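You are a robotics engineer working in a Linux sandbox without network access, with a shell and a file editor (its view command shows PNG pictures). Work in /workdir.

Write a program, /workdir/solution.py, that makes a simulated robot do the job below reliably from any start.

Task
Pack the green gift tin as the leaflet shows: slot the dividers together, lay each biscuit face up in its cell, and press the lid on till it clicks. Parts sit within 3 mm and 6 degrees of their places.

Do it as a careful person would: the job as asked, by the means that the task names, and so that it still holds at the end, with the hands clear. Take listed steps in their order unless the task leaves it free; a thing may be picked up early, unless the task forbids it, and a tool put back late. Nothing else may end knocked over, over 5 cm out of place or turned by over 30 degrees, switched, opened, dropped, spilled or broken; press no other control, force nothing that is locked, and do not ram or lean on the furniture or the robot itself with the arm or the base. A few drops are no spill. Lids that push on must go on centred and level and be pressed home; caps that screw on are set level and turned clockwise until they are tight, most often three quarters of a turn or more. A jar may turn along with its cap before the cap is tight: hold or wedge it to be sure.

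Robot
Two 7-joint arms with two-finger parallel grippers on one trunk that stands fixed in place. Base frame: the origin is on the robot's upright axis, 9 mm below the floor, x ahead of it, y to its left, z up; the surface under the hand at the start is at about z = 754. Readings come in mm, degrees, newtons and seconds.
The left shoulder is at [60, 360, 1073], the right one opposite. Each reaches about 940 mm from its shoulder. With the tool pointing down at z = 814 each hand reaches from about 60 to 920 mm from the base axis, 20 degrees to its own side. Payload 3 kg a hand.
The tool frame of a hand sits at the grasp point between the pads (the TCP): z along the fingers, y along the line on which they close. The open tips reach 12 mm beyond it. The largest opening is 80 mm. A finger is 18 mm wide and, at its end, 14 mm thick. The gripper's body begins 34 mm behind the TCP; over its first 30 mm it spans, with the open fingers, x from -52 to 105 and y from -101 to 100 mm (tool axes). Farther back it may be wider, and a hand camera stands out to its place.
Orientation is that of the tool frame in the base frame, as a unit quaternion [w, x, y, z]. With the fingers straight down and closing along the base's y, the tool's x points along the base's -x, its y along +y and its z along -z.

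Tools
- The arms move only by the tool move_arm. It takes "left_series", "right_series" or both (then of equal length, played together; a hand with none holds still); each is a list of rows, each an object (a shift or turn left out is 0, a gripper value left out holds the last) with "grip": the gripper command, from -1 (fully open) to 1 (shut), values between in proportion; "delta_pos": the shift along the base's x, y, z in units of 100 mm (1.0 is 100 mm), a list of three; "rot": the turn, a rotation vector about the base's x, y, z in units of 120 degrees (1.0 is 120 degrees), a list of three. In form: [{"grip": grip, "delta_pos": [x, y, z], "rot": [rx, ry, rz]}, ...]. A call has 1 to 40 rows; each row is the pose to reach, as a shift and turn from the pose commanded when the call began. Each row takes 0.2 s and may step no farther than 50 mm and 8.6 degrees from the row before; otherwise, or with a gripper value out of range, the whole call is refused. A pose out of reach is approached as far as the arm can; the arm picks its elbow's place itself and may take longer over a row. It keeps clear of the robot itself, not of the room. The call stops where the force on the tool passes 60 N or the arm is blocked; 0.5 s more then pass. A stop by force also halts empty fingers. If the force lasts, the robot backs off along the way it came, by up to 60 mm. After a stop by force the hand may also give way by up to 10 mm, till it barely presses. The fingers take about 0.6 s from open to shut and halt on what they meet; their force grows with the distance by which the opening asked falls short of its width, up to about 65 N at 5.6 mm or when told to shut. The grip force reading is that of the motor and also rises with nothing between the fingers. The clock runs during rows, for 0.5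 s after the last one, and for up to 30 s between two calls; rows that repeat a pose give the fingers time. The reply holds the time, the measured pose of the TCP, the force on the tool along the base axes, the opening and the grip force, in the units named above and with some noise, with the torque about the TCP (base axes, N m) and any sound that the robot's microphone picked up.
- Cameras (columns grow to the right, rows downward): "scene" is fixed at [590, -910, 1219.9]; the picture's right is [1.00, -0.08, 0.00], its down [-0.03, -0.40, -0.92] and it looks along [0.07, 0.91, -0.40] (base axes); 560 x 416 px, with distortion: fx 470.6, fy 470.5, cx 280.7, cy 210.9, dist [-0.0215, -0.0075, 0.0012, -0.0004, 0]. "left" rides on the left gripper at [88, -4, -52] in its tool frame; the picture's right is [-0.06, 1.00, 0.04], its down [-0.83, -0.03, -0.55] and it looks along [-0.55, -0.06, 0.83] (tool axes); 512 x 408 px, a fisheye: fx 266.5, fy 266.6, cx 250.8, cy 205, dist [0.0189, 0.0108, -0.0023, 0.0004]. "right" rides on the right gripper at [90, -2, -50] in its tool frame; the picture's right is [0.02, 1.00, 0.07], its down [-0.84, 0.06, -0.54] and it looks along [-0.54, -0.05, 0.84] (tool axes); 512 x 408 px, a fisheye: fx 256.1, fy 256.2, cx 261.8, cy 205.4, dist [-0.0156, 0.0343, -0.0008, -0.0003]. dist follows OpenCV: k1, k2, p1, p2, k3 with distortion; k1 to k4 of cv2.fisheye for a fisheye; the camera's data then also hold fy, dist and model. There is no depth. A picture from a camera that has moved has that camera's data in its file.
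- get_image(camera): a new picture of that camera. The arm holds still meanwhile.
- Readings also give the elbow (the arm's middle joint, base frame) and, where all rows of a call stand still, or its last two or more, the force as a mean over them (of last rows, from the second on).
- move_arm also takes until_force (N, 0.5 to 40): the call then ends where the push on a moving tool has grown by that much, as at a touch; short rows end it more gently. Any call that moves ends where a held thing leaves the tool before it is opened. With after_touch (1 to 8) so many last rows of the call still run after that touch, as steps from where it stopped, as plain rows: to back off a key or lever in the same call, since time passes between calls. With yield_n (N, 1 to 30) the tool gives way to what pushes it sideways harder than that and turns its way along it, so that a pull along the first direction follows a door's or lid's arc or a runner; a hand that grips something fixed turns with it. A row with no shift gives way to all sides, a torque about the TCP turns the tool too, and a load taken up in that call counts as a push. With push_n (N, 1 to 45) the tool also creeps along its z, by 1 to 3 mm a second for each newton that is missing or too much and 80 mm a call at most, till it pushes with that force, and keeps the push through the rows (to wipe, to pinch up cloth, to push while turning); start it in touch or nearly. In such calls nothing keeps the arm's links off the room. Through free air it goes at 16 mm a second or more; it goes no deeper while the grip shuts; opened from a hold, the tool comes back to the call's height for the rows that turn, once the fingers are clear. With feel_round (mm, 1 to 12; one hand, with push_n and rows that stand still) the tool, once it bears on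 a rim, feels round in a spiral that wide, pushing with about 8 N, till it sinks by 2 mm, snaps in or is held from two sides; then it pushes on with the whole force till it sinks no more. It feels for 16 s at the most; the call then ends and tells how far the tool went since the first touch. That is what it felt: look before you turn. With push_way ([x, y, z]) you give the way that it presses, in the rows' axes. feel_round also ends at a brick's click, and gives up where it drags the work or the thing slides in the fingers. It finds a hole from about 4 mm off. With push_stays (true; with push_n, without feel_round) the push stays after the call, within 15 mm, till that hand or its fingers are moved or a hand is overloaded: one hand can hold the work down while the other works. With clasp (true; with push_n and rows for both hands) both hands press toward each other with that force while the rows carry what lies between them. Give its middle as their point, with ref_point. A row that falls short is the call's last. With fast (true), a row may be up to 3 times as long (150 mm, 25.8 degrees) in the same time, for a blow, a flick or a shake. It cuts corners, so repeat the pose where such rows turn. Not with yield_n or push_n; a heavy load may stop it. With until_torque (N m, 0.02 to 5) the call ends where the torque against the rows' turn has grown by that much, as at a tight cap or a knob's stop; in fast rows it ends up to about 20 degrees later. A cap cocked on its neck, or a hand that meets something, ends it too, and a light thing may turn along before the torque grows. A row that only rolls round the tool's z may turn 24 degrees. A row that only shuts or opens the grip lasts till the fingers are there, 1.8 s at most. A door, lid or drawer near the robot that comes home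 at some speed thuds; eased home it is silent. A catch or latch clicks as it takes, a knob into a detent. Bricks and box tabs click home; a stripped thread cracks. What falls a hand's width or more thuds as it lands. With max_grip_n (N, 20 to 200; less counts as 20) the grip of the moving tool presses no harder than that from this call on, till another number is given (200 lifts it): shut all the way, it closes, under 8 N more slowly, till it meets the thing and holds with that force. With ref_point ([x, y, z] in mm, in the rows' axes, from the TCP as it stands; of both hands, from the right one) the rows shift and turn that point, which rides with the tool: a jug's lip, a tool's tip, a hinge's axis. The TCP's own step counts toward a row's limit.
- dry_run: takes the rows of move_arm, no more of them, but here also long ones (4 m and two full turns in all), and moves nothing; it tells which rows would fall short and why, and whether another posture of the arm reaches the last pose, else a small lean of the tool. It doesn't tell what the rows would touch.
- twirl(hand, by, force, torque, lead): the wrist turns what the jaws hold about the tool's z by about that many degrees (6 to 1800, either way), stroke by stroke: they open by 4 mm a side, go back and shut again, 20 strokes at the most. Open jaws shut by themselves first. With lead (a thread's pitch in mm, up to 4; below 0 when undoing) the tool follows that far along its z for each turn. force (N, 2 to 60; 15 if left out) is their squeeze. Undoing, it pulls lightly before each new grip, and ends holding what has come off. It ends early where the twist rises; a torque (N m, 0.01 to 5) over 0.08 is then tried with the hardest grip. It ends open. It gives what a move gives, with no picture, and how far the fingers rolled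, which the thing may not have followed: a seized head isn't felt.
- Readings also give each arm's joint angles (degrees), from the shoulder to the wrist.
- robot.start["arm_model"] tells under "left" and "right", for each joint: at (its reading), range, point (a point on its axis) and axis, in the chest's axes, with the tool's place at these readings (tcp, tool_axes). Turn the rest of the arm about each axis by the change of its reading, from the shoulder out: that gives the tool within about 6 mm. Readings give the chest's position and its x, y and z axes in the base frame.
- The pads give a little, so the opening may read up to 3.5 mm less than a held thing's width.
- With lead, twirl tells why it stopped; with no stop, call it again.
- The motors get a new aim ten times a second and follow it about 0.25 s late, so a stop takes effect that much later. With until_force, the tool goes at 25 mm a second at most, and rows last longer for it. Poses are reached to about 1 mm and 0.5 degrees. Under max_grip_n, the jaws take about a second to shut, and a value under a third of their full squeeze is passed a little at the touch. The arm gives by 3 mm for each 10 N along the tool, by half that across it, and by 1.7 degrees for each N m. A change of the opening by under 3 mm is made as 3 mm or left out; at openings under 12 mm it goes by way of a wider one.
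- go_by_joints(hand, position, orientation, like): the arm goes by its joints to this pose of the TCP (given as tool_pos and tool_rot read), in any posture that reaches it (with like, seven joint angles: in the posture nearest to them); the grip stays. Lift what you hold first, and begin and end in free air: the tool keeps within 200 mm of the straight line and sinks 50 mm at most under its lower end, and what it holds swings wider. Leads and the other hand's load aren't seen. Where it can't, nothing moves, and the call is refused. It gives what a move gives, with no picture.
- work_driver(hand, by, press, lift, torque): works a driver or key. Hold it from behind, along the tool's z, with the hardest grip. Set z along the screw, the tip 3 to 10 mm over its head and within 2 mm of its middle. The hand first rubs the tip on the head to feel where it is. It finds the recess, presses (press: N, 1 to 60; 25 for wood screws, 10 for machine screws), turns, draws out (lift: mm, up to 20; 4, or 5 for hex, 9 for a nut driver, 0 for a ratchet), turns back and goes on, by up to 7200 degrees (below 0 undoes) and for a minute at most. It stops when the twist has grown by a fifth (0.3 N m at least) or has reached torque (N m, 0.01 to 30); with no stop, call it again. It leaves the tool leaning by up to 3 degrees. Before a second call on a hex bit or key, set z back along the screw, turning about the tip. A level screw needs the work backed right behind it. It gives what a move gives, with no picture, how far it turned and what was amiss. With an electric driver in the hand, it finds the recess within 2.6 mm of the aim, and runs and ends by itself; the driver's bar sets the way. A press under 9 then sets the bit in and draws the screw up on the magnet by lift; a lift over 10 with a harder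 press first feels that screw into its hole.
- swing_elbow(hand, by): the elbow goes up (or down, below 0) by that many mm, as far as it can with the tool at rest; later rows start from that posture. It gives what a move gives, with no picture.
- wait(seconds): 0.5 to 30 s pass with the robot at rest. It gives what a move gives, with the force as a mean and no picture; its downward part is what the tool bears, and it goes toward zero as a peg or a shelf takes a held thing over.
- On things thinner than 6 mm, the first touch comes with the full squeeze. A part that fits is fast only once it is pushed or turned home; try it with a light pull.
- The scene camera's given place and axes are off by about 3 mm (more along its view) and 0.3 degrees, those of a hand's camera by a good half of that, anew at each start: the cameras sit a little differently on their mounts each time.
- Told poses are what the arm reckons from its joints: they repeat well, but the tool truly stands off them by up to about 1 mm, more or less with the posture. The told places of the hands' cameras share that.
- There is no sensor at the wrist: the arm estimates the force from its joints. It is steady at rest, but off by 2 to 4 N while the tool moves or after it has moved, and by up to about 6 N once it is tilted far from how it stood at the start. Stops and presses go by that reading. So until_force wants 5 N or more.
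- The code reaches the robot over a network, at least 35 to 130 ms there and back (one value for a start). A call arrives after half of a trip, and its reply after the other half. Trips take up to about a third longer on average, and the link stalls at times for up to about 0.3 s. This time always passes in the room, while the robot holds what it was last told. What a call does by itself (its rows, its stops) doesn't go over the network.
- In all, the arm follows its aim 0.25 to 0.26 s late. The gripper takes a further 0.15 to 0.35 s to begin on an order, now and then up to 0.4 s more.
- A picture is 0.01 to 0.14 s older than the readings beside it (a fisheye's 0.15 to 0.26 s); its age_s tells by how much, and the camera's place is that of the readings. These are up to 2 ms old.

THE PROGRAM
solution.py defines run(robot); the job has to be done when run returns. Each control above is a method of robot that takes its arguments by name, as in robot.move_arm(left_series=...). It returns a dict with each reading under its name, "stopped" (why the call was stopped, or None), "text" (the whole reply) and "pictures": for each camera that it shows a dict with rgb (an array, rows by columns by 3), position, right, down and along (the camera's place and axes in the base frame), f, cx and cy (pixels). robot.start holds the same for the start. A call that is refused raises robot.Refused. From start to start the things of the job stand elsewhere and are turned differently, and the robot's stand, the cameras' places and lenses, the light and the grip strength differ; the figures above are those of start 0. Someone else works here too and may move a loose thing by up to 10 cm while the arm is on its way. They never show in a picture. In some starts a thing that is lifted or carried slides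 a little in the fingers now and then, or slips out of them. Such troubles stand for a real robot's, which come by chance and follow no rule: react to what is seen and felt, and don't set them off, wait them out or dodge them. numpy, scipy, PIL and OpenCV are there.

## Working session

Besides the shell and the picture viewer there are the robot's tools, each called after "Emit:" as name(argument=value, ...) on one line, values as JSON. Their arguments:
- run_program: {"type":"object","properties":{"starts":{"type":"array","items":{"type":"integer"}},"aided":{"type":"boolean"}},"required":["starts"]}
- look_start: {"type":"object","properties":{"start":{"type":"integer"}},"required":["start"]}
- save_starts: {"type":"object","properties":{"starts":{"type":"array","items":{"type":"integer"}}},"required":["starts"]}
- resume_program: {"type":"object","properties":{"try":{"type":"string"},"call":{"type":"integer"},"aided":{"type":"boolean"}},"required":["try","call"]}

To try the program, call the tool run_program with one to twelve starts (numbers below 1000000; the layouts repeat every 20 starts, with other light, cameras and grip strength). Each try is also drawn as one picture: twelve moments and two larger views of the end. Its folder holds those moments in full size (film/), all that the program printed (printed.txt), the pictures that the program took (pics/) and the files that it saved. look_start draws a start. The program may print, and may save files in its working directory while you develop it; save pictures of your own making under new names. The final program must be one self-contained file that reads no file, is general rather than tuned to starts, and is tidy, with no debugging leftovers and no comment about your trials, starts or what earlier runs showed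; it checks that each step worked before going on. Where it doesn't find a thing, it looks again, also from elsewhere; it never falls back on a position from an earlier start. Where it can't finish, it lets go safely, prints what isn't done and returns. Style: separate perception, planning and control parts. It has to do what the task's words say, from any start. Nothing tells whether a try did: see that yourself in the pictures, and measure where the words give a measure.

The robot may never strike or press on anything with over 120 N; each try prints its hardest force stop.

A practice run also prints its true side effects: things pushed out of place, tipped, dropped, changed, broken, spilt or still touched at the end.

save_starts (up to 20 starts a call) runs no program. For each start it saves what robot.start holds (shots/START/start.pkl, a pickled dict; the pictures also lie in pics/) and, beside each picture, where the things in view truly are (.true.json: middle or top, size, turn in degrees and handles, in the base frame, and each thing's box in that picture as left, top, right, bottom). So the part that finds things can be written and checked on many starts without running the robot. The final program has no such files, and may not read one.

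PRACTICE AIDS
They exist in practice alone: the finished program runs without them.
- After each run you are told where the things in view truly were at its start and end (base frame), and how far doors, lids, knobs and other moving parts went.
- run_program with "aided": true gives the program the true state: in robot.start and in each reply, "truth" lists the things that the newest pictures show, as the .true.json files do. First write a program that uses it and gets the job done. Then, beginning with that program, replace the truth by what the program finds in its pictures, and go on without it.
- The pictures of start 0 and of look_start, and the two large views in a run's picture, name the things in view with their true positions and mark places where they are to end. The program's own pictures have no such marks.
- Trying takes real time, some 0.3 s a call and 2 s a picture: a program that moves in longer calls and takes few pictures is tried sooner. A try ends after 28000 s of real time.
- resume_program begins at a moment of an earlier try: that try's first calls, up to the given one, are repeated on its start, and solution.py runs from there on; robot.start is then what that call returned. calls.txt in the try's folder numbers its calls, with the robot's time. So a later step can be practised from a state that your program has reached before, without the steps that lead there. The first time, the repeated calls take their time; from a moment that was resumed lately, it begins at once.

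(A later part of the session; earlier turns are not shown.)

```bash
cd /workdir && cat src/a_head.py src/b_view.py src/d_plan.py
```

```text
"""Pack the gift tin: slot the dividers in, lay the biscuits in their cells, press the lid on.

Lengths are in mm and angles in degrees, in the robot's base frame. The sizes of the parts are
those of a set of scale 1; the scale of the set on the table is measured from its tin.
"""
from collections import Counter
from contextlib import suppress
from dataclasses import dataclass
from functools import partial
from itertools import islice, permutations, product

import cv2
import numpy as np
from scipy import ndimage
from scipy.optimize import least_squares
from scipy.spatial.transform import Rotation

# The set.
TIN_HALF, TIN_HEIGHT, TIN_FLOOR, TIN_WALL = 95.3, 40.0, 3.8, 3.0
CELL_PITCH = 64.0
CARD_HALF, CARD_HEIGHT, CARD_THICKNESS, RACK_TOP = 93.0, 32.0, 2.5, 37.2
BISCUIT_RADIUS, BISCUIT_HEIGHT, SCALLOPS = 22.75, 15.3, 12
TRAY_FLOOR, TRAY_RIM = 4.0, 12.0
LID_HALF, LID_LINE, LID_SKIRT, LID_SEAT, KNOB_HEIGHT, KNOB_RADIUS = 100.5, 88.7, 12.0, 2.0, 24.0, 11.4
LID_FORCE, CLICK = 52.0, "snap"
TOLERANCE, TURN_TOLERANCE = 3.0, 6.0

# The leaflet: the biscuit for each cell, by the cell's steps from the middle of the tin.
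CELLS = {(1, 1): "chocolate", (1, -1): "chocolate", (-1, 1): "chocolate", (-1, -1): "chocolate",
         (1, 0): "apricot", (0, 1): "apricot", (0, -1): "apricot", (-1, 0): "apricot", (0, 0): "raspberry"}
SYMMETRY = {"chocolate": 360.0 / SCALLOPS, "apricot": 72.0, "raspberry": 360.0}

# Biscuits are brittle, so they are taken where their width is known best: across corners of their edge.
# For each kind: the angle between such grips, and how far under the width the fingers are told to go.
HOLDS = {"chocolate": (30.0, 1.9), "apricot": (22.5, 1.8), "raspberry": (22.5, 1.8)}

# The gripper, in its tool frame.
TIP, FINGER_HALF_WIDTH, FINGER_THICKNESS, WIDE_OPEN = 12.5, 9.0, 14.0, 80.0
PAD_FRONT, PAD_THICKNESS, PAD_START, PAD_END = 8.7, 9.7, -4.2, 10.0
GRIPPER_BODY = ([[x, y, -34.0] for x in (-28.0, 28.0) for y in (-101.0, -50.0, 50.0, 101.0)]
                + [[x, y, -42.0] for x in (-52.0, 60.0, 100.0) for y in (-25.0, 25.0)])
WEAKEST_GRIP, FULL_GRIP = 20, 200
HANDS_APART = 95.0
CLEAR_SLANT = 19.0
CLEAR_SIGHT = np.array([-np.sin(np.radians(CLEAR_SLANT)), 0.0, np.cos(np.radians(CLEAR_SLANT))])

EASY_POSTURE = [0.0, 0.0, 0.0, 120.0, 0.0, 60.0, 0.0]
ROUGH_TABLE_HEIGHT = 748.0
UP = np.array([0.0, 0.0, 1.0])
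FINGERS_DOWN = np.diag([-1.0, 1.0, -1.0])


class Trouble(Exception):
    """A step can't be finished."""


def require(result, complaint):
    if not result:
        raise Trouble(complaint)
    return result


# ---------------------------------------------------------------------------------------------
# Geometry
# ---------------------------------------------------------------------------------------------

def wrap(angle, period=360.0, around=0.0):
    return (angle - around + period / 2) % period - period / 2 + around


def turn(rotvec):
    return Rotation.from_rotvec(rotvec, degrees=True).as_matrix()


def rotvec_of(matrix):
    return Rotation.from_matrix(matrix).as_rotvec(degrees=True)


def about_z(angle):
    return turn(np.multiply.outer(angle, UP))


def heading(angle):
    angle = np.radians(angle)
    return np.stack([np.cos(angle), np.sin(angle), np.zeros_like(angle)], -1)


def bearing(vector):
    return np.degrees(np.arctan2(vector[..., 1], vector[..., 0]))


def length(vector):
    return np.linalg.norm(vector, axis=-1)


def flat_distance(a, b):
    return length((np.asarray(a) - b)[..., :2])


def at_height(point, z):
    return np.array([point[0], point[1], z], float)


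@dataclass
class Pose:
    """A frame, or a stack of frames: origin p, axes in the columns of R."""
    p: np.ndarray
    R: np.ndarray

    def __mul__(self, other):
        return Pose(self.p + other.p @ self.R.T, self.R @ other.R)

    def __getitem__(self, index):
        return Pose(self.p[index], self.R[index])

    def inverse(self):
        return Pose(-self.R.T @ self.p, self.R.T)

    def apply(self, points):
        return np.asarray(points, float) @ np.swapaxes(self.R, -1, -2) + self.p[..., None, :]

    def moved(self, shift):
        return Pose(self.p + shift, self.R)

    def raised(self, height):
        return self.moved(height * UP)

    def along(self, shift):
        return self.moved(self.R @ shift)

    def spun(self, angle):
        return Pose(self.p, self.R @ about_z(angle))

    def levelled(self):
        return Pose(self.p, about_z(self.yaw))

    @property
    def yaw(self):
        return bearing(self.R[..., :, 1]) - 90.0

    @property
    def lean(self):
        return np.degrees(np.arccos(np.minimum(1.0, np.abs(self.R[..., 2, 2]))))


def outside_square(points, pose, half):
    """How far points lie outside a level square round pose; below 0 within it."""
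    return np.abs(((points - pose.p) @ pose.R)[..., :2]).max(-1) - half


def hand_pose(tips, yaw, tilt=0.0):
    """The hand with its fingertips at a point. Its camera faces yaw; tilt above 0 lowers the camera."""
    R = about_z(yaw) @ turn(np.multiply.outer(tilt, [0.0, -1.0, 0.0])) @ FINGERS_DOWN
    return Pose(np.asarray(tips, float) - TIP * R[..., :, 2], R)



# ---------------------------------------------------------------------------------------------
# Perception
# ---------------------------------------------------------------------------------------------

# Tones are mixes of the logarithms of red, green and blue. A step in a tone does not depend on
# the camera's gain or colour cast.
BRIGHT = np.array([1.0, 1.0, 1.0]) / 3
RED = np.array([1.0, 0.0, 0.0])
BLUE = np.array([0.0, 0.0, 1.0])
WARM = np.array([0.6, 0.4, -1.0])
COCOA = np.array([-0.3, -0.9, 0.9])
GREEN = np.array([-0.8, 1.0, -0.2])


def camera_pose(picture):
    left, _, right = np.linalg.svd(np.array([picture["right"], picture["down"], picture["along"]], float).T)
    return Pose(np.array(picture["position"], float), left @ right)


class View:
    """A picture of a hand's camera, with its geometry and the gripper that stands in its way."""

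    def __init__(self, picture, mount, opening, mount_error=(0.0, 0.0, 0.0)):
        self.hand, self.opening = camera_pose(picture) * mount.inverse(), opening
        self.camera = self.hand * mount.moved(mount_error)
        self.focal = np.array([picture["f"], picture["fy"]])
        self.middle = np.array([picture["cx"], picture["cy"]]) - 0.5
        self.distortion = [*picture["dist"][::-1], 1.0]
        self.image = cv2.GaussianBlur(np.asarray(picture["rgb"], np.float32), (0, 0), 0.6) + 15.0

    def project(self, points):
        local = (points - self.camera.p) @ self.camera.R
        radius = length(local[..., :2]) + 1e-9
        angle = np.arctan2(radius, local[..., 2])
        gain = angle * np.polyval(self.distortion, angle ** 2) / radius
        return local[..., :2] * gain[..., None] * self.focal + self.middle

    def pixels_per_mm(self, points):
        return self.focal[0] / length(points - self.camera.p)

    def frames(self, points):
        pixels = self.project(points)
        inside = np.all((pixels > 3) & (pixels < np.array(self.image.shape[1::-1]) - 4), -1)
        return inside & (length(pixels - self.middle) < 0.53 * self.image.shape[1])

    def sees(self, points):
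        """Which points are in the picture and not behind the gripper."""
        eye = (self.camera.p - self.hand.p) @ self.hand.R
        rays = (points - self.camera.p) @ self.hand.R
        _, y, z = np.moveaxis(eye + rays * eye[0] / np.maximum(-rays[..., :1], 1e-6), -1, 0)
        aside = np.abs(y) - self.opening / 2
        finger = (z < 23.0) & (aside > np.maximum(-7.0, -z - 24.0)) & (aside < 22.0 + np.maximum(0.0, 4.0 - z))
        return self.frames(points) & ~finger & (z > -24.0)

    def slide(self, pose, z):
        """The pose slid along its line of sight to height z, and the factor by which its distance grew."""
        share = (z - self.camera.p[2]) / (pose.p[2] - self.camera.p[2])
        return Pose(self.camera.p + share * (pose.p - self.camera.p), pose.R), share

    def aim_at(self, z):
        """The point at height z in the middle of what the gripper leaves of the picture."""
        return self.slide(self.camera.moved(self.hand.R @ CLEAR_SIGHT), z)[0].p

    def at(self, pixels):
        rows = pixels.reshape(-1, *pixels.shape[-2:]).astype(np.float32)
        colours = cv2.remap(self.image, rows, None, cv2.INTER_LINEAR, borderMode=cv2.BORDER_REPLICATE)
        return colours.reshape(*pixels.shape[:-1], 3)

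    def colours(self, points):
        return np.log(self.at(self.project(points)))


@dataclass
class Outline:
    """Points on the edges of a thing. Seen along its tangent, the tone is higher on an edge's left."""
    points: np.ndarray
    tangents: np.ndarray
    tones: np.ndarray

    @classmethod
    def of_lines(cls, lines, tone, spacing):
        points, tangents = [], []
        for start, end in np.array(lines, float):
            count = max(3, int(length(end - start) / spacing))
            points += list(np.linspace(start, end, count))
            tangents += [(end - start) / length(end - start)] * count
        return cls(np.array(points), np.array(tangents), np.tile(tone, (len(points), 1)))

    @classmethod
    def of_square(cls, half, z, tone, corner=8.0):
        side = np.array([[half, corner - half, z], [half, half - corner, z]])
        return cls.of_lines([side @ about_z(angle).T for angle in (0, 90, 180, 270)], tone, 4.0)

    @classmethod
    def of_loop(cls, points, tone):
        tangents = np.roll(points, -1, 0) - np.roll(points, 1, 0)
        return cls(points, tangents / length(tangents)[:, None], np.tile(tone, (len(points), 1)))

    def __add__(self, other):
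        return Outline(np.vstack([self.points, other.points]), np.vstack([self.tangents, other.tangents]),
                       np.vstack([self.tones, other.tones]))


@dataclass
class Fit:
    pose: Pose
    scale: float
    seen: np.ndarray
    matched: np.ndarray

    @property
    def support(self):
        """The share of the outline in view that lies on edges of the pictures."""
        return self.matched.sum() / max(self.seen.sum(), 0.25 * len(self.seen))


def find_edges(view, points, tangents, tones, search):
    """For each point, the pixel of the best edge up to search mm to either side, its normal and its strength."""
    pixels = view.project(points)
    along = view.project(points + tangents) - pixels
    normals = along[:, ::-1] * [1, -1] / length(along)[:, None]
    span = np.maximum(2.5, search * view.pixels_per_mm(points))[:, None]
    offsets = np.arange(-np.ceil(span.max()) - 3, np.ceil(span.max()) + 3.1, 0.5)
    across = offsets[:, None] * normals[:, None]
    colours = sum(view.at((pixels + k * normals[:, ::-1] * [1, -1])[:, None] + across) for k in (-1, 0, 1)) / 3
    profiles = np.einsum("nkc,nc->nk", colours, tones / colours.mean(1))
    slope = 2 * ndimage.gaussian_filter1d(profiles, 1.2, axis=1, order=1)
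    peaks = (slope >= np.roll(slope, 1, 1)) & (slope > np.roll(slope, -1, 1)) & (np.abs(offsets) <= span)
    merit = np.where(peaks, slope * (1 - 0.5 * (offsets / span) ** 2), 0.0)
    rows, best = np.arange(len(points)), np.clip(merit.argmax(1), 1, len(offsets) - 2)
    before, peak, after = slope[rows, best - 1], slope[rows, best], slope[rows, best + 1]
    offset = offsets[best] + 0.25 * np.clip((after - before) / np.maximum(2 * peak - before - after, 1e-6), -1, 1)
    return pixels + offset[:, None] * normals, normals, merit[rows, best]


def fit_outline(views, outline, pose, scale, spread, search, visible=View.sees):
    """Move an outline onto the edges in the views.

    spread tells how far it may be off in its own x, y and z, in its turns about them and in percent
    of its scale; 0 holds a value fixed.
    """
    spread = np.array(spread, float)
    free = spread > 0

    def placed(values):
        change = np.zeros(7)
        change[free] = values * spread[free]
        return pose * Pose(change[:3], turn(change[3:6])), scale * (1 + change[6] / 100)

    def misses(values):
        frame, size = placed(values)
        points = frame.apply(size * outline.points)
        return np.array([np.sum((view.project(points) - pixels) * normals, 1)
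                         for view, (pixels, normals, _) in zip(views, edges)])

    values = np.zeros(free.sum())
    for share in (1.0, 0.6, 0.3, 0.1, 0.0):
        frame, size = placed(values)
        points, tangents = frame.apply(size * outline.points), outline.tangents @ frame.R.T
        edges = [find_edges(view, points, tangents, outline.tones, share * search) for view in views]
        seen = np.array([visible(view, points) for view in views])
        found = seen & np.array([strength > 0.03 for _, _, strength in edges])
        values = least_squares(lambda v: np.append(misses(v)[found], v), values,
                               loss="soft_l1" if share > 0.5 else "cauchy", f_scale=0.7).x
    allowed = [np.maximum(1.2, 0.5 * view.pixels_per_mm(points)) for view in views]
    return Fit(*placed(values), seen.sum(0), (found & (np.abs(misses(values)) < allowed)).sum(0))

ALL_ROUND = np.arange(0.0, 360.0, 6.0)


def card_seat(tin, scale, number):
    """Cards 0 and 1 stand along the tin with their slots up, cards 2 and 3 across them."""
    place = [0.0, CELL_PITCH * (number % 2 - 0.5), TIN_FLOOR + CARD_HEIGHT - TIN_HEIGHT]
    return tin.spun(-90.0 * (number // 2)).along(scale * np.array(place))


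def biscuit_seat(tin, scale, cell):
    return tin.along(scale * np.array([*CELL_PITCH * np.array(cell), TIN_FLOOR + BISCUIT_HEIGHT - TIN_HEIGHT]))


def misplacement(biscuit):
    """For a biscuit given in its seat's frame: the shift and the turn that would seat it."""
    return at_height(-biscuit.pose.p, 0.0), wrap(-biscuit.pose.yaw, SYMMETRY[biscuit.kind])


def tolerance_used(biscuit):
    shift, spin = misplacement(biscuit)
    return max(length(shift) / TOLERANCE, abs(spin) / TURN_TOLERANCE)


def plan_look(reach, camera, target, distance, yaws, slant):
    """A hand pose that sees target from a distance, slant degrees off straight down, or more if reach demands."""
    yaw, extra = (grid.ravel() for grid in np.meshgrid(yaws, np.arange(0.0, 38.0 - slant, 4.0)))
    axes = hand_pose(target, yaw, slant + extra - CLEAR_SLANT).R
    hands = Pose(target - axes @ (camera + distance * CLEAR_SIGHT), axes)
    costs = np.minimum(reach.cost(hands) + extra / 4.0, 1000.0 - reach.slack(hands) + 5 * np.abs(reach.twist(hands)))
    return reach.drawn_in(hands[costs.argmin()], 10.0)


def grasps(depth, yaws=ALL_ROUND, tilts=(0.0, -10.0, 10.0, -18.0, 18.0, -25.0, -30.0)):
    """Hand poses in a part's frame whose fingertips reach that deep under its origin.

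    Tilted fingers are set with their lower corner nearer to the origin.
    """
    yaw, tilt = (grid.ravel() for grid in np.meshgrid(yaws, tilts))
    hands = hand_pose(-depth * UP, yaw, tilt)
    return hands.moved(1.3 * FINGER_HALF_WIDTH * hands.R[:, 2:, 0] * hands.R[:, :, 0])


def edge_grasps(depth, yaws=(0.0, 180.0)):
    return grasps(depth, yaws, (0.0, -8.0, 8.0, -16.0, 16.0))


@dataclass
class Carry:
    """A way to bring a part to its seat: the arm, its grasp, and how the part is turned on the seat."""
    cost: float
    side: str
    grasp: Pose
    spin: float


def plan_carry(reaches, side_at_work, part, seat, symmetry, options, costs=0.0):
    """The easiest carry with one of the grasps in options; its cost is infinite if there is none."""
    carries = []
    for side, reach in reaches.items():
        fetching = (part * options).raised(20.0)
        so_far = costs + 2.0 * (side != side_at_work) + options.lean / 3.0 + reach.cost(fetching)
        for spin in np.arange(0.0, 360.0, symmetry):
            placing = (seat.spun(spin) * options).raised(30.0)
            total = so_far + reach.cost(placing) + np.abs(reach.yaw(placing) - reach.yaw(fetching)) / 100.0
            carries.append(Carry(total.min(), side, options[total.argmin()], spin))
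    return min(carries, key=lambda carry: carry.cost)


def fingertips(opening):
    return [[x, side * (opening / 2 + y), TIP] for x in (-FINGER_HALF_WIDTH, 0.0, FINGER_HALF_WIDTH)
            for y in (0.0, FINGER_THICKNESS / 2, FINGER_THICKNESS) for side in (1, -1)]


def crowding(hands, opening, neighbours, tray_rim, tin, scale):
    """For each hand pose, a cost for coming near other biscuits, the tray's rim or the tin."""
    fingers = fingertips(opening)
    points = hands.apply(fingers + GRIPPER_BODY)
    gaps = [np.maximum(outside_square(points, tin, (TIN_HALF + 2) * scale), points[..., 2] - tin.p[2])]
    gaps += [np.maximum(flat_distance(points, top) - BISCUIT_RADIUS * scale, points[..., 2] - top[2])
             for top in neighbours]
    to_rim = flat_distance(points[:, :len(fingers), None], tray_rim).min((1, 2), initial=np.inf)
    return np.maximum(0.0, 7.0 - np.min(gaps, (0, 2))) ** 2 / 2 + np.clip(7.0 - to_rim, 0.0, 3.0) * 2


def delivering(hand, held, goal):
    """The hand, turned about the upright and shifted so that what it holds lies at goal."""
    axes = about_z(goal.yaw - held.yaw) @ hand.R
    return Pose(goal.p - axes @ (hand.inverse() * held).p, axes)


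def twisting(hand, shift, spin, twist):
    """Poses that shift the fingertips and turn them about the upright, twisting once to either side on the way."""
    tips = hand.along(TIP * UP)
    return [Pose(tips.p + share * shift, about_z(share * spin + extra) @ tips.R).along(-TIP * UP)
            for share, extra in ((0.25, twist), (0.75, -twist), (1.0, 0.0))]


def room_in_tin(hand, opening, tin, scale, cards):
    """How far a hand keeps from the walls of the tin and from the first cards in it."""
    tips, body = hand.apply(fingertips(opening)), hand.apply(GRIPPER_BODY)
    seats = [card_seat(tin, scale, number) for number in range(cards)]
    gaps = [np.maximum(np.abs(outside_square(tips, tin, TIN_HALF * scale - 3.0)) - 2.0, tips[:, 2] - tin.p[2] + 9.0),
            np.maximum(outside_square(body, tin, TIN_HALF * scale), body[:, 2] - tin.p[2] + 3.0)]
    gaps += [np.maximum(np.abs((tips - seat.p) @ seat.R[:, 1]), tips[:, 2] - seat.p[2] + 9.0) for seat in seats]
    return np.concatenate(gaps).min()


@dataclass
class Handover:
    """A way to stand a fallen card up: one arm takes it by its edges, then the other by its faces for a carry."""
    cost: float
    side: str
    grasp: Pose
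    meeting: Pose
    carry: Carry


def plan_handovers(reaches, fallen, tin, scale, number):
    """The ways to bring a fallen card to the seat of that number, the easiest first."""
    plans, seat = [], card_seat(tin, scale, number)
    between = np.mean([reach.shoulder for reach in reaches.values()], 0) + [500.0, 0.0, -130.0]
    for (giver, taker), end, out in product(permutations(reaches), (1.0, -1.0), scale * np.array([72.0, 58.0, 44.0])):
        edges = grasps(6.0, [90.0 + 90.0 * end], (0.0, -10.0, 10.0, -20.0, 20.0)).moved([end * out, 0.0, 0.0])
        room = np.array([room_in_tin(hand, CARD_HEIGHT * scale + 6.0, tin, scale, number) for hand in fallen * edges])
        costs = reaches[giver].cost(fallen * edges) + edges.lean / 2 + np.maximum(0.0, 7.0 - room) ** 2 - out / 5
        faces = edge_grasps(15.0, [90.0 - 90.0 * end]).moved([end * (out - HANDS_APART), 0.0, 0.0])
        carry = min((plan_carry({taker: reaches[taker]}, taker, seat.spun(spin), seat, 180.0, faces)
                     for spin in (0.0, 180.0)), key=lambda each: each.cost)
        grasp, toward = edges[costs.argmin()], bearing(reaches[taker].shoulder - reaches[giver].shoulder)
        meeting = min((Pose(between, about_z(toward - 90.0 + veer) @ turn([45.0, 0.0, 0.0])) for veer in (0, -25, 25)),
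                      key=lambda pose: reaches[giver].cost(pose * grasp)
                      + reaches[taker].cost(pose * top_of_fallen(scale) * carry.grasp))
        plans.append(Handover(costs.min() + carry.cost, giver, grasp, meeting, carry))
    return sorted((plan for plan in plans if np.isfinite(plan.cost)), key=lambda plan: plan.cost)


def plan_pull(tin, scale, needs, keep_off):
    """The shortest shift of the tin that gives each (reach, slack) of needs and clears each (point, gap)."""
    shifts = np.multiply.outer(np.arange(0.0, 170.0, 5.0), heading(np.arange(150.0, 211.0, 5.0))).reshape(-1, 3)
    costs = length(shifts) - shifts[:, 0]
    for reach, slack in needs:
        costs += 10.0 * np.maximum(0.0, slack - reach.slack(hand_pose(tin.p + shifts, 0.0)))
    intrusions = [gap - outside_square(point - share * shifts, tin, TIN_HALF * scale)
                  for point, gap in keep_off for share in (0.25, 0.5, 0.75, 1.0)]
    return shifts[np.argmin(costs + 3.0 * np.max(intrusions, 0, initial=0.0))]
```

```bash
cd /workdir && cat src/b_w_things.py
```

```text
def find_mount_error(view):
    """How far a hand's camera sits from its told place, by how it sees the finger pads; None if unclear."""
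    x, y = PAD_FRONT, view.opening / 2 + PAD_THICKNESS
    pad = np.array([[[x, y, PAD_END - 1], [x, y, PAD_START + 3]], [[x - 3, y, PAD_START], [2 - x, y, PAD_START]],
                    [[x, y - 6, PAD_END], [x, y - 2, PAD_END]]])
    fit = fit_outline([view], Outline.of_lines([*pad, *(pad[:, ::-1] * [1, -1, 1])], BRIGHT, 1.0),
                      view.hand, 1.0, [3, 3, 3, 0, 0, 0, 0], 7.0, View.frames)
    return (view.hand.p - fit.pose.p) @ view.hand.R if fit.support > 0.85 else None


def level_grid(middle, half, step, yaw=0.0):
    """A level square of points round middle, whose first index runs along yaw."""
    offsets = np.arange(-half, half + step / 2, step)
    return middle + offsets[:, None, None] * heading(yaw) + offsets[:, None] * heading(yaw + 90.0)


def peaks_of(score, least, apart):
    return zip(*np.nonzero((score > least) & (score == ndimage.maximum_filter(score, apart))))


def distinct(candidates, apart):
    """The poses of (score, pose) pairs, the best first, without those near a better one."""
    kept = []
    for _, pose in sorted(candidates, key=lambda pair: -pair[0]):
        if all(flat_distance(pose.p, other.p) > apart for other in kept):
            kept.append(pose)
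    return kept


def best_fit(fits, least):
    return max((fit for fit in fits if fit and fit.support > least), key=lambda fit: fit.support, default=None)


def spot_squares(view, z, tones, halves, step=3.0):
    """Rough poses of level squares at height z, into which one of the tones rises."""
    candidates = []
    for yaw in np.arange(0.0, 90.0, 3.0):
        grid = level_grid(view.aim_at(z), 390.0, step, yaw)
        image, seen = view.colours(grid) @ np.transpose(tones), view.sees(grid)
        sides = []
        for axis in (0, 1):
            slope = ndimage.gaussian_filter(image, (1, 1, 0), order=(1 - axis, axis, 0))
            for sign in (1, -1):
                evidence = np.tanh((sign * slope).max(-1).clip(0) ** 2 / 0.04 ** 2) * seen
                side = ndimage.uniform_filter1d(evidence, int(1.8 * min(halves) / step) | 1, 1 - axis)
                sides.append((side, sign, axis))
        for half in np.unique(np.round(halves / step)).astype(int):
            around = np.array([np.roll(side, sign * half, axis) for side, sign, axis in sides])
            score = (around.mean(0) + around.min(0)) / 2
            candidates += [(score[at], Pose(grid[at], about_z(yaw))) for at in peaks_of(score, 0.25, 15)]
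    return distinct(candidates, 12.0)[:6]


# The tin. Its frame is at the middle of its rim.

TIN_RIM = Outline.of_square(TIN_HALF, -1.4, np.array([0.8, -0.4, 0.6]))


def spot_tin(view, z, scales):
    """What may be the open tin, taking its rim to be at height z; the clearest first."""
    squares = [pose for pose in spot_squares(view, z, [BLUE - RED, BLUE / 2], TIN_HALF * np.array(scales))
               if np.median(view.colours(level_grid(pose.p, 60.0, 5.0)) @ GREEN) < 0.25]
    fits = [best_fit([fit_outline([view], TIN_RIM, pose, scale, [4, 4, 0, 0, 0, 2, 2], 6.0) for scale in scales], 0.6)
            for pose in squares]
    return sorted(filter(None, fits), key=lambda fit: -fit.support)


def measure_tin(views, sightings):
    """The tin's pose and scale from several views, given how it may appear in the first; or None."""
    guesses = [(*views[0].slide(rough.pose, rough.pose.p[2] + rise), rough.scale)
               for rough in sightings for rise in np.arange(-21.0, 22.0, 7.0)]
    return best_fit([fit_outline(views, TIN_RIM, pose, share * scale, [5, 5, 8, 0, 0, 3, 4], 6.0)
                     for pose, share, scale in guesses], 0.78)


def gauge_tin(views, pairs, fit):
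    """The fit of the tin to views, with its scale checked by pairs of views that differ only by a shift.

    What such a pair gives does not depend on how the camera sits on the hand.
    """
    gauges = [fit_outline(pair, TIN_RIM, fit.pose, fit.scale, [5, 5, 8, 0, 0, 3, 4], 4.0) for pair in pairs]
    scale = np.mean([fit.scale] + 2 * [gauge.scale for gauge in gauges if abs(gauge.scale / fit.scale - 1) < 0.02])
    return fit_outline(views, TIN_RIM, fit.pose, scale, [3, 3, 3, 0, 0, 2, 0], 3.0)


def track_tin(view, pose, scale):
    """The tin, if it stands within a few mm of pose and two sides that meet are seen; or None."""
    fit = fit_outline([view], TIN_RIM, pose, scale, [3, 3, 1, 0, 0, 2, 0], 5.0)
    sides = fit.matched.reshape(2, 2, -1).sum((0, 2))
    return fit if fit.support > 0.55 and sides.min() > 12 else None


# The lid. Its frame is at the middle of its top, under the knob.

LID_BORDER = Outline.of_square(LID_LINE + 1.3, 0.0, RED)
LID_INNER_BORDER = Outline.of_square(LID_LINE - 1.3, 0.0, -RED)


def fit_lid(views, pose, scale, search):
    """The lid near pose, by the gold line round its top; or None."""
    fit = fit_outline(views, LID_BORDER, pose, scale, [8, 8, 10, 4, 4, 4, 0], search)
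    fit = fit_outline(views, LID_BORDER + LID_INNER_BORDER, fit.pose, scale, [3, 3, 3, 3, 3, 3, 0], 1.5)
    return best_fit([fit], 0.55)


def spot_lid(view, z, scale):
    squares = spot_squares(view, z, [GREEN / 3], LID_HALF * scale * np.array([0.97, 1.0, 1.03, 1.06]))
    return best_fit([fit_lid([view], pose, scale, 12.0) for pose in squares], 0.6)


# The dividers. A card's frame is at the middle of its top edge, with x along it.

CARD_SIDE = np.array([[[5 - CARD_HALF, -CARD_THICKNESS / 2, 0.0], [CARD_HALF - 5, -CARD_THICKNESS / 2, 0.0]]])
CARD_ENDS = np.array([[[CARD_HALF, -0.6, -4.5], [CARD_HALF, 0.6, -4.5]],
                      [[-CARD_HALF, 0.6, -4.5], [-CARD_HALF, -0.6, -4.5]]])
CARD_TONE = np.array([1.1, 0.2, -1.0])


def spot_cards(view, z, scale, width=0.0, step=2.0):
    """Rough poses of cards whose tops are at height z and that look that wide from above; the clearest first."""
    candidates, run, flank = [], int(2 * CARD_HALF * scale / step) | 1, int((12.0 + width / 3) / step)
    for yaw in np.arange(0.0, 90.0, 2.0):
        grid = level_grid(view.aim_at(z), 330.0, step, yaw)
        image, seen = ndimage.gaussian_filter(view.colours(grid) @ WARM, 0.7), view.sees(grid)
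        for axis in (0, 1):
            ridge = image - np.maximum(np.roll(image, flank, 1 - axis), np.roll(image, -flank, 1 - axis))
            stripe = ndimage.uniform_filter1d(np.tanh(ridge.clip(0) / 0.15) * seen, run, axis, mode="constant")
            beyond = [np.roll(ndimage.uniform_filter1d(image, 5, axis), k * (run // 2 + 3), axis) for k in (1, -1)]
            ends = ndimage.uniform_filter1d(image, run, axis) - np.maximum(*beyond)
            score = stripe * np.tanh(ends / 0.25)
            candidates += [(score[at], Pose(grid[at], about_z(yaw + 90.0 * axis))) for at in peaks_of(score, 0.2, 9)]
    flanks = np.array([[x, y, 0.0] for x in range(-80, 81, 10) for y in (-12.0, 12.0)])
    return [pose for pose in distinct(candidates, 22.0)
            if np.mean(view.colours(pose.apply(flanks)) @ GREEN > 0.3) < 0.25]


def fit_card(view, pose, scale, spread, search):
    """The card near pose, by its ends and those edges of its top that stand out in this view; or None."""
    aside = (view.camera.p - pose.p) @ pose.R[:, 1]
    sides = [CARD_SIDE * [sign, sign, 1] for sign in (1, -1) if sign * aside > -20.0]
    outline = Outline.of_lines(np.vstack([CARD_ENDS, *sides]), CARD_TONE, 4.0)
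    return best_fit([fit_outline([view], outline, pose, scale, spread, search)], 0.6)


def fit_whole_card(view, pose, scale):
    """The card near pose, seen from its side with both its ends; or None."""
    fits = [fit_card(view, pose.along([x, 0.0, 0.0]), scale, [5, 5, 0, 0, 0, 2, 3], 11.0) for x in (0.0, -14.0, 14.0)]
    return best_fit([fit for fit in fits if fit and fit.matched[:6].sum() > 4 and 0.99 < fit.scale / scale < 1.03], 0.7)


def measure_card(top, side, seat, scale):
    """The pose of the card that stands in or over a seat, from a view along it and one across it; or None."""
    lined_up = fit_card(top, seat, scale, [0, 3, 0, 0, 0, 2, 0], 6.0)
    if not lined_up:
        return None
    rests = [(0.0, 0.0), (9.0, 5.5), (9.0, -5.5), (18.0, 11.0), (18.0, -11.0), (16.0, 0.0), (33.0, 0.0)]
    guesses = (lined_up.pose * Pose(rise * scale * UP, turn([0.0, pitch, 0.0])) for rise, pitch in rests)
    fit = next(filter(None, (fit_card(side, guess, scale, [2, 0, 5, 0, 3, 0, 1], 5.0) for guess in guesses)), None)
    return fit and fit.pose


def slot_contrast(view, pose, scale, depth):
    """How clearly a card has gaps, that far under its top edge, where slots would be."""
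    along = CELL_PITCH / 2 * np.array([[-1.0], [1.0]]) + np.arange(-14.0, 14.1, 0.5)
    tone = view.colours(pose.apply(scale * along[..., None] * [1, 0, 0] - depth * UP)) @ CARD_TONE
    tone = ndimage.uniform_filter1d(tone, 5, 1)
    return np.mean(np.median(tone, 1) - tone[:, 22:-22].min(1))


def has_slots_up(view, pose, scale):
    return slot_contrast(view, pose, scale, 0.5) > 0.2


# A fallen card has its own frame: at the middle of its upper face, with y toward the edge that belongs on top.

CARD_FACE = Outline.of_lines([np.array(line) * [sign, sign, 1] for sign in (1, -1) for line in (
    [[5 - CARD_HALF, -CARD_HEIGHT / 2, 0.0], [CARD_HALF - 5, -CARD_HEIGHT / 2, 0.0]],
    [[CARD_HALF, 3 - CARD_HEIGHT / 2, 0.0], [CARD_HALF, CARD_HEIGHT / 2 - 3, 0.0]])], CARD_TONE, 3.0)


def top_of_fallen(scale):
    """The usual frame of a card, in its frame as a fallen one."""
    return Pose(scale * np.array([0.0, CARD_HEIGHT, -CARD_THICKNESS]) / 2, turn([-90.0, 0.0, 0.0]))


def fit_fallen_card(views, guesses, scale):
    """The card that lies on a face near one of the guesses, level or with an end propped up; or None."""
    fits = [fit_outline(views, CARD_FACE, Pose(guess.p, guess.R @ turn([0.0, pitch, 0.0])), scale,
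                        [6, 6, 8, 12, 6, 4, 0], 12.0) for guess in guesses for pitch in (0.0, -10.0, 10.0)]
    return best_fit([fit for fit in fits if fit.pose.lean < 40.0], 0.75)


def turned_for_slots(views, fallen, scale, slots_up):
    """The frame of a fallen card, turned so that the slots will open upward or downward as asked."""
    return (max if slots_up else min)(
        (fallen, fallen.spun(180.0)),
        key=lambda pose: sum(slot_contrast(view, pose * top_of_fallen(scale), scale, 7.0) for view in views))


# The biscuits. A biscuit's frame is at the middle of its face, with the motif upright along y.

ICINGS = {"chocolate": (21.3, COCOA), "apricot": (21.9, BLUE), "raspberry": (21.9, BLUE)}
SPOKES = np.arange(3.0, 360.0, 6.0)


@dataclass
class Biscuit:
    kind: str
    pose: Pose

    @property
    def lie(self):
        """Its pose, taken as level unless it clearly leans."""
        return self.pose if self.pose.lean > 6.0 else self.pose.levelled()


def motif_points(kind):
    """The edge of the window in a biscuit's face, anticlockwise."""
    if kind == "chocolate":
        return 8.7 * heading(SPOKES)
    if kind == "apricot":
        off_point = np.radians(np.abs(wrap(SPOKES - 90.0, 72.0)))
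        return (6.9 / np.cos(off_point - np.radians(57.0)))[:, None] * heading(SPOKES)
    radii = np.interp(np.abs(wrap(SPOKES - 90.0)), [0, 12, 25, 42, 60, 75, 90, 110, 135, 160, 180],
                      [6.0, 8.6, 10.8, 12.2, 12.0, 10.9, 9.2, 7.6, 7.1, 8.0, 10.0])
    return radii[:, None] * heading(SPOKES)


def icing_outline(kind):
    radius, tone = ICINGS[kind]
    angles = np.arange(0.0, 360.0, 3.75)
    return Outline.of_loop((radius + 0.4 * heading(SCALLOPS * angles)[:, :1]) * heading(angles), tone)


def window_outline(kind):
    return Outline.of_loop(motif_points(kind), -ICINGS[kind][1])


def ring_colours(view, pose, radii):
    return view.colours(pose.apply(np.multiply.outer(radii, heading(SPOKES))))


def likely_kinds(view, pose, scale):
    """What the biscuit whose face is about at pose may be, by the colour of its window; the likeliest first."""
    window, icing = (ring_colours(view, pose, scale * np.arange(inner, inner + 5.0)) for inner in (1.0, 14.0))
    red, green, blue = np.median(window, (0, 1)) - np.median(icing, (0, 1))
    if red - green < 0.2 and green > -0.27:
        return ["chocolate", "apricot"]
    return ["apricot", "raspberry"] if green > 0.88 * blue else ["raspberry", "apricot"]


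def scallop_turn(view, pose, kind, scale):
    """The turn from pose that puts the nearest scallop of the biscuit's edge on its x."""
    radius, tone = ICINGS[kind]
    return bearing(ring_colours(view, pose, scale * (radius - 0.6)) @ tone @ heading(SCALLOPS * SPOKES)) / SCALLOPS


def motif_turn(view, pose, kind, scale):
    """A turn from pose that sets the biscuit's motif upright."""
    if kind == "chocolate":
        return scallop_turn(view, pose, kind, scale)
    face = ring_colours(view, pose, scale * np.arange(1.0, 16.0)) @ ICINGS[kind][1]
    face = np.median(face[-2:]) - face
    window = np.clip(2 * face / max(np.median(face[:5]), 0.2), 0, 1).sum(0)
    harmonics = np.fft.rfft(window) * np.conj(np.fft.rfft(length(motif_points(kind))))
    harmonics[:2] = 0.0
    return np.argmax(np.fft.irfft(harmonics, 360))


def squared_up(view, pose, kind, scale):
    """The biscuit at pose, in that one of its upright turns which has a scallop on its x."""
    uprights = np.arange(0.0, 360.0, SYMMETRY[kind])
    misses = np.abs(wrap(uprights - scallop_turn(view, pose, kind, scale), 360.0 / SCALLOPS))
    return Biscuit(kind, pose.spun(uprights[misses.round(1).argmin()]))


def fit_face(views, biscuit, scale, spread, search):
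    """A biscuit's pose, moved onto the edges in the views, and how well they bear out its icing and its window."""
    icing = icing_outline(biscuit.kind)
    fit = fit_outline(views, icing + window_outline(biscuit.kind), biscuit.pose, scale, spread, search)
    parts = slice(len(icing.points)), slice(len(icing.points), None)
    return fit.pose, *(Fit(fit.pose, scale, fit.seen[part], fit.matched[part]).support for part in parts)


def find_biscuit(views, pose, scale, search):
    """Whichever biscuit lies face up within search mm of pose, or None. Several views also give its height."""
    view, free, found = views[-1], 3.0 * (len(views) > 1), {0.0: None}
    for rank, kind in enumerate(likely_kinds(view, pose, scale)):
        face = fit_outline(views, icing_outline(kind), pose, scale, [search, search, free, 0, 0, 0, 0], search).pose
        rough = squared_up(view, face.spun(motif_turn(view, face, kind, scale)), kind, scale)
        face, icing, window = fit_face(views, rough, scale, [1, 1, *[free] * 3, 2, 2], 1.5)
        if 0.6 * icing + 0.4 * window > 0.65 and window > 0.45:
            found[icing + window - 0.12 * rank] = squared_up(view, face, kind, scale)
    return found[max(found)]


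def most_typical(sightings):
    """Of several sightings of one biscuit, the one that differs least from the others; None if there is none."""
    def difference(a, b):
        return length(a.pose.p - b.pose.p) + abs(wrap(a.pose.yaw - b.pose.yaw, SYMMETRY[a.kind])) / 2

    return min(sightings, key=lambda a: sum(difference(a, b) + 10.0 * (a.kind != b.kind) for b in sightings),
               default=None)


def track_held_biscuit(view, held, scale):
    """How a biscuit lies between the fingers now, given how it lay when taken; both in the hand's frame."""
    face, icing, _ = fit_face([view], Biscuit(held.kind, view.hand * held.pose), scale, [0, 0, 2, 3, 3, 8, 0], 3.0)
    return view.hand.inverse() * face if icing > 0.5 else held.pose


def spot_faces(view, middle, scale, half, step=1.5):
    """Rough places of rings of icing at the height of middle, the clearest first."""
    grid = level_grid(middle, half + 30.0, step)
    image = ndimage.gaussian_filter(view.colours(grid), (1.2, 1.2, 0))

    def ring(radius):
        shifts = np.round(radius * scale / step * heading(np.arange(0.0, 360.0, 30.0))).astype(int)
        return np.array([np.roll(image, shift[:2], (0, 1)) for shift in shifts])

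    icing = ring(16.0)
    colour = icing.mean(0)
    score = (np.minimum(length(image - colour), 1.5 * np.sort(length(ring(28.0) - colour), 0)[2:8].mean(0))
             - 1.5 * length(icing - colour).mean(0)) * view.sees(grid) * (flat_distance(grid, middle) < half)
    return distinct([(score[at], Pose(grid[at], np.eye(3))) for at in peaks_of(score, 0.15, 9)], 25.0)


def biscuit_at(view, pose, scale, within):
    """The biscuit whose face is level with pose and within that many mm of it, or None."""
    middles = level_grid(pose.p, within, 1.5, pose.yaw).reshape(-1, 1, 1, 3)
    rings = scale * np.multiply.outer([2.5, 5.0, 14.5, 18.5], heading(np.arange(0.0, 360.0, 30.0)))
    warmth = view.colours((middles + rings).reshape(len(middles), -1, 3)).reshape(-1, 2, 24, 3) @ WARM
    middle = middles[np.argmax(warmth.mean(2) @ [1, -1] - warmth[:, 1].std(1))].ravel()
    return find_biscuit([view], Pose(middle, pose.R), scale, 3.0)


def spot_biscuits(views, table, scale):
    """The biscuits on the table, the tray or the tin. Two views tell them from those that the leaflet shows."""
    found, heights = [], table + scale * np.arange(12.0, 62.0, 2.0)
    for view in views:
        for place in spot_faces(view, view.aim_at(table + (TRAY_FLOOR + BISCUIT_HEIGHT) * scale), scale, 330.0)[:25]:
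            poses = [view.slide(place, z)[0] for z in heights]
            patches = np.array([level_grid(pose.p, 16.0, 2.0) for pose in poses])
            pose = poses[np.std(views[0].colours(patches) - views[1].colours(patches), (1, 2)).sum(1).argmin()]
            new = all(flat_distance(pose.p, biscuit.pose.p) > 15.0 for biscuit in found)
            if new and all(each.sees(pose.p) for each in views):
                found += filter(None, [find_biscuit(views, pose, scale, 3.0)])
    return found


def spot_tray_rim(view, biscuits, table, scale):
    """Points of the tray's dark rim where it runs near biscuits."""
    middles = np.array([at_height(biscuit.pose.p, table + TRAY_RIM * scale) for biscuit in biscuits])
    rings = np.multiply.outer(np.arange(30.0, 50.0, 5.0), heading(np.arange(0.0, 360.0, 10.0)))
    points = (middles[:, None, None] + rings).reshape(-1, 3)
    shade = view.colours(points) @ BRIGHT
    bare = view.sees(points) & (flat_distance(points[:, None], middles).min(1) > 29.0)
    return points[bare & (shade < np.median(shade) - 0.55)]
```

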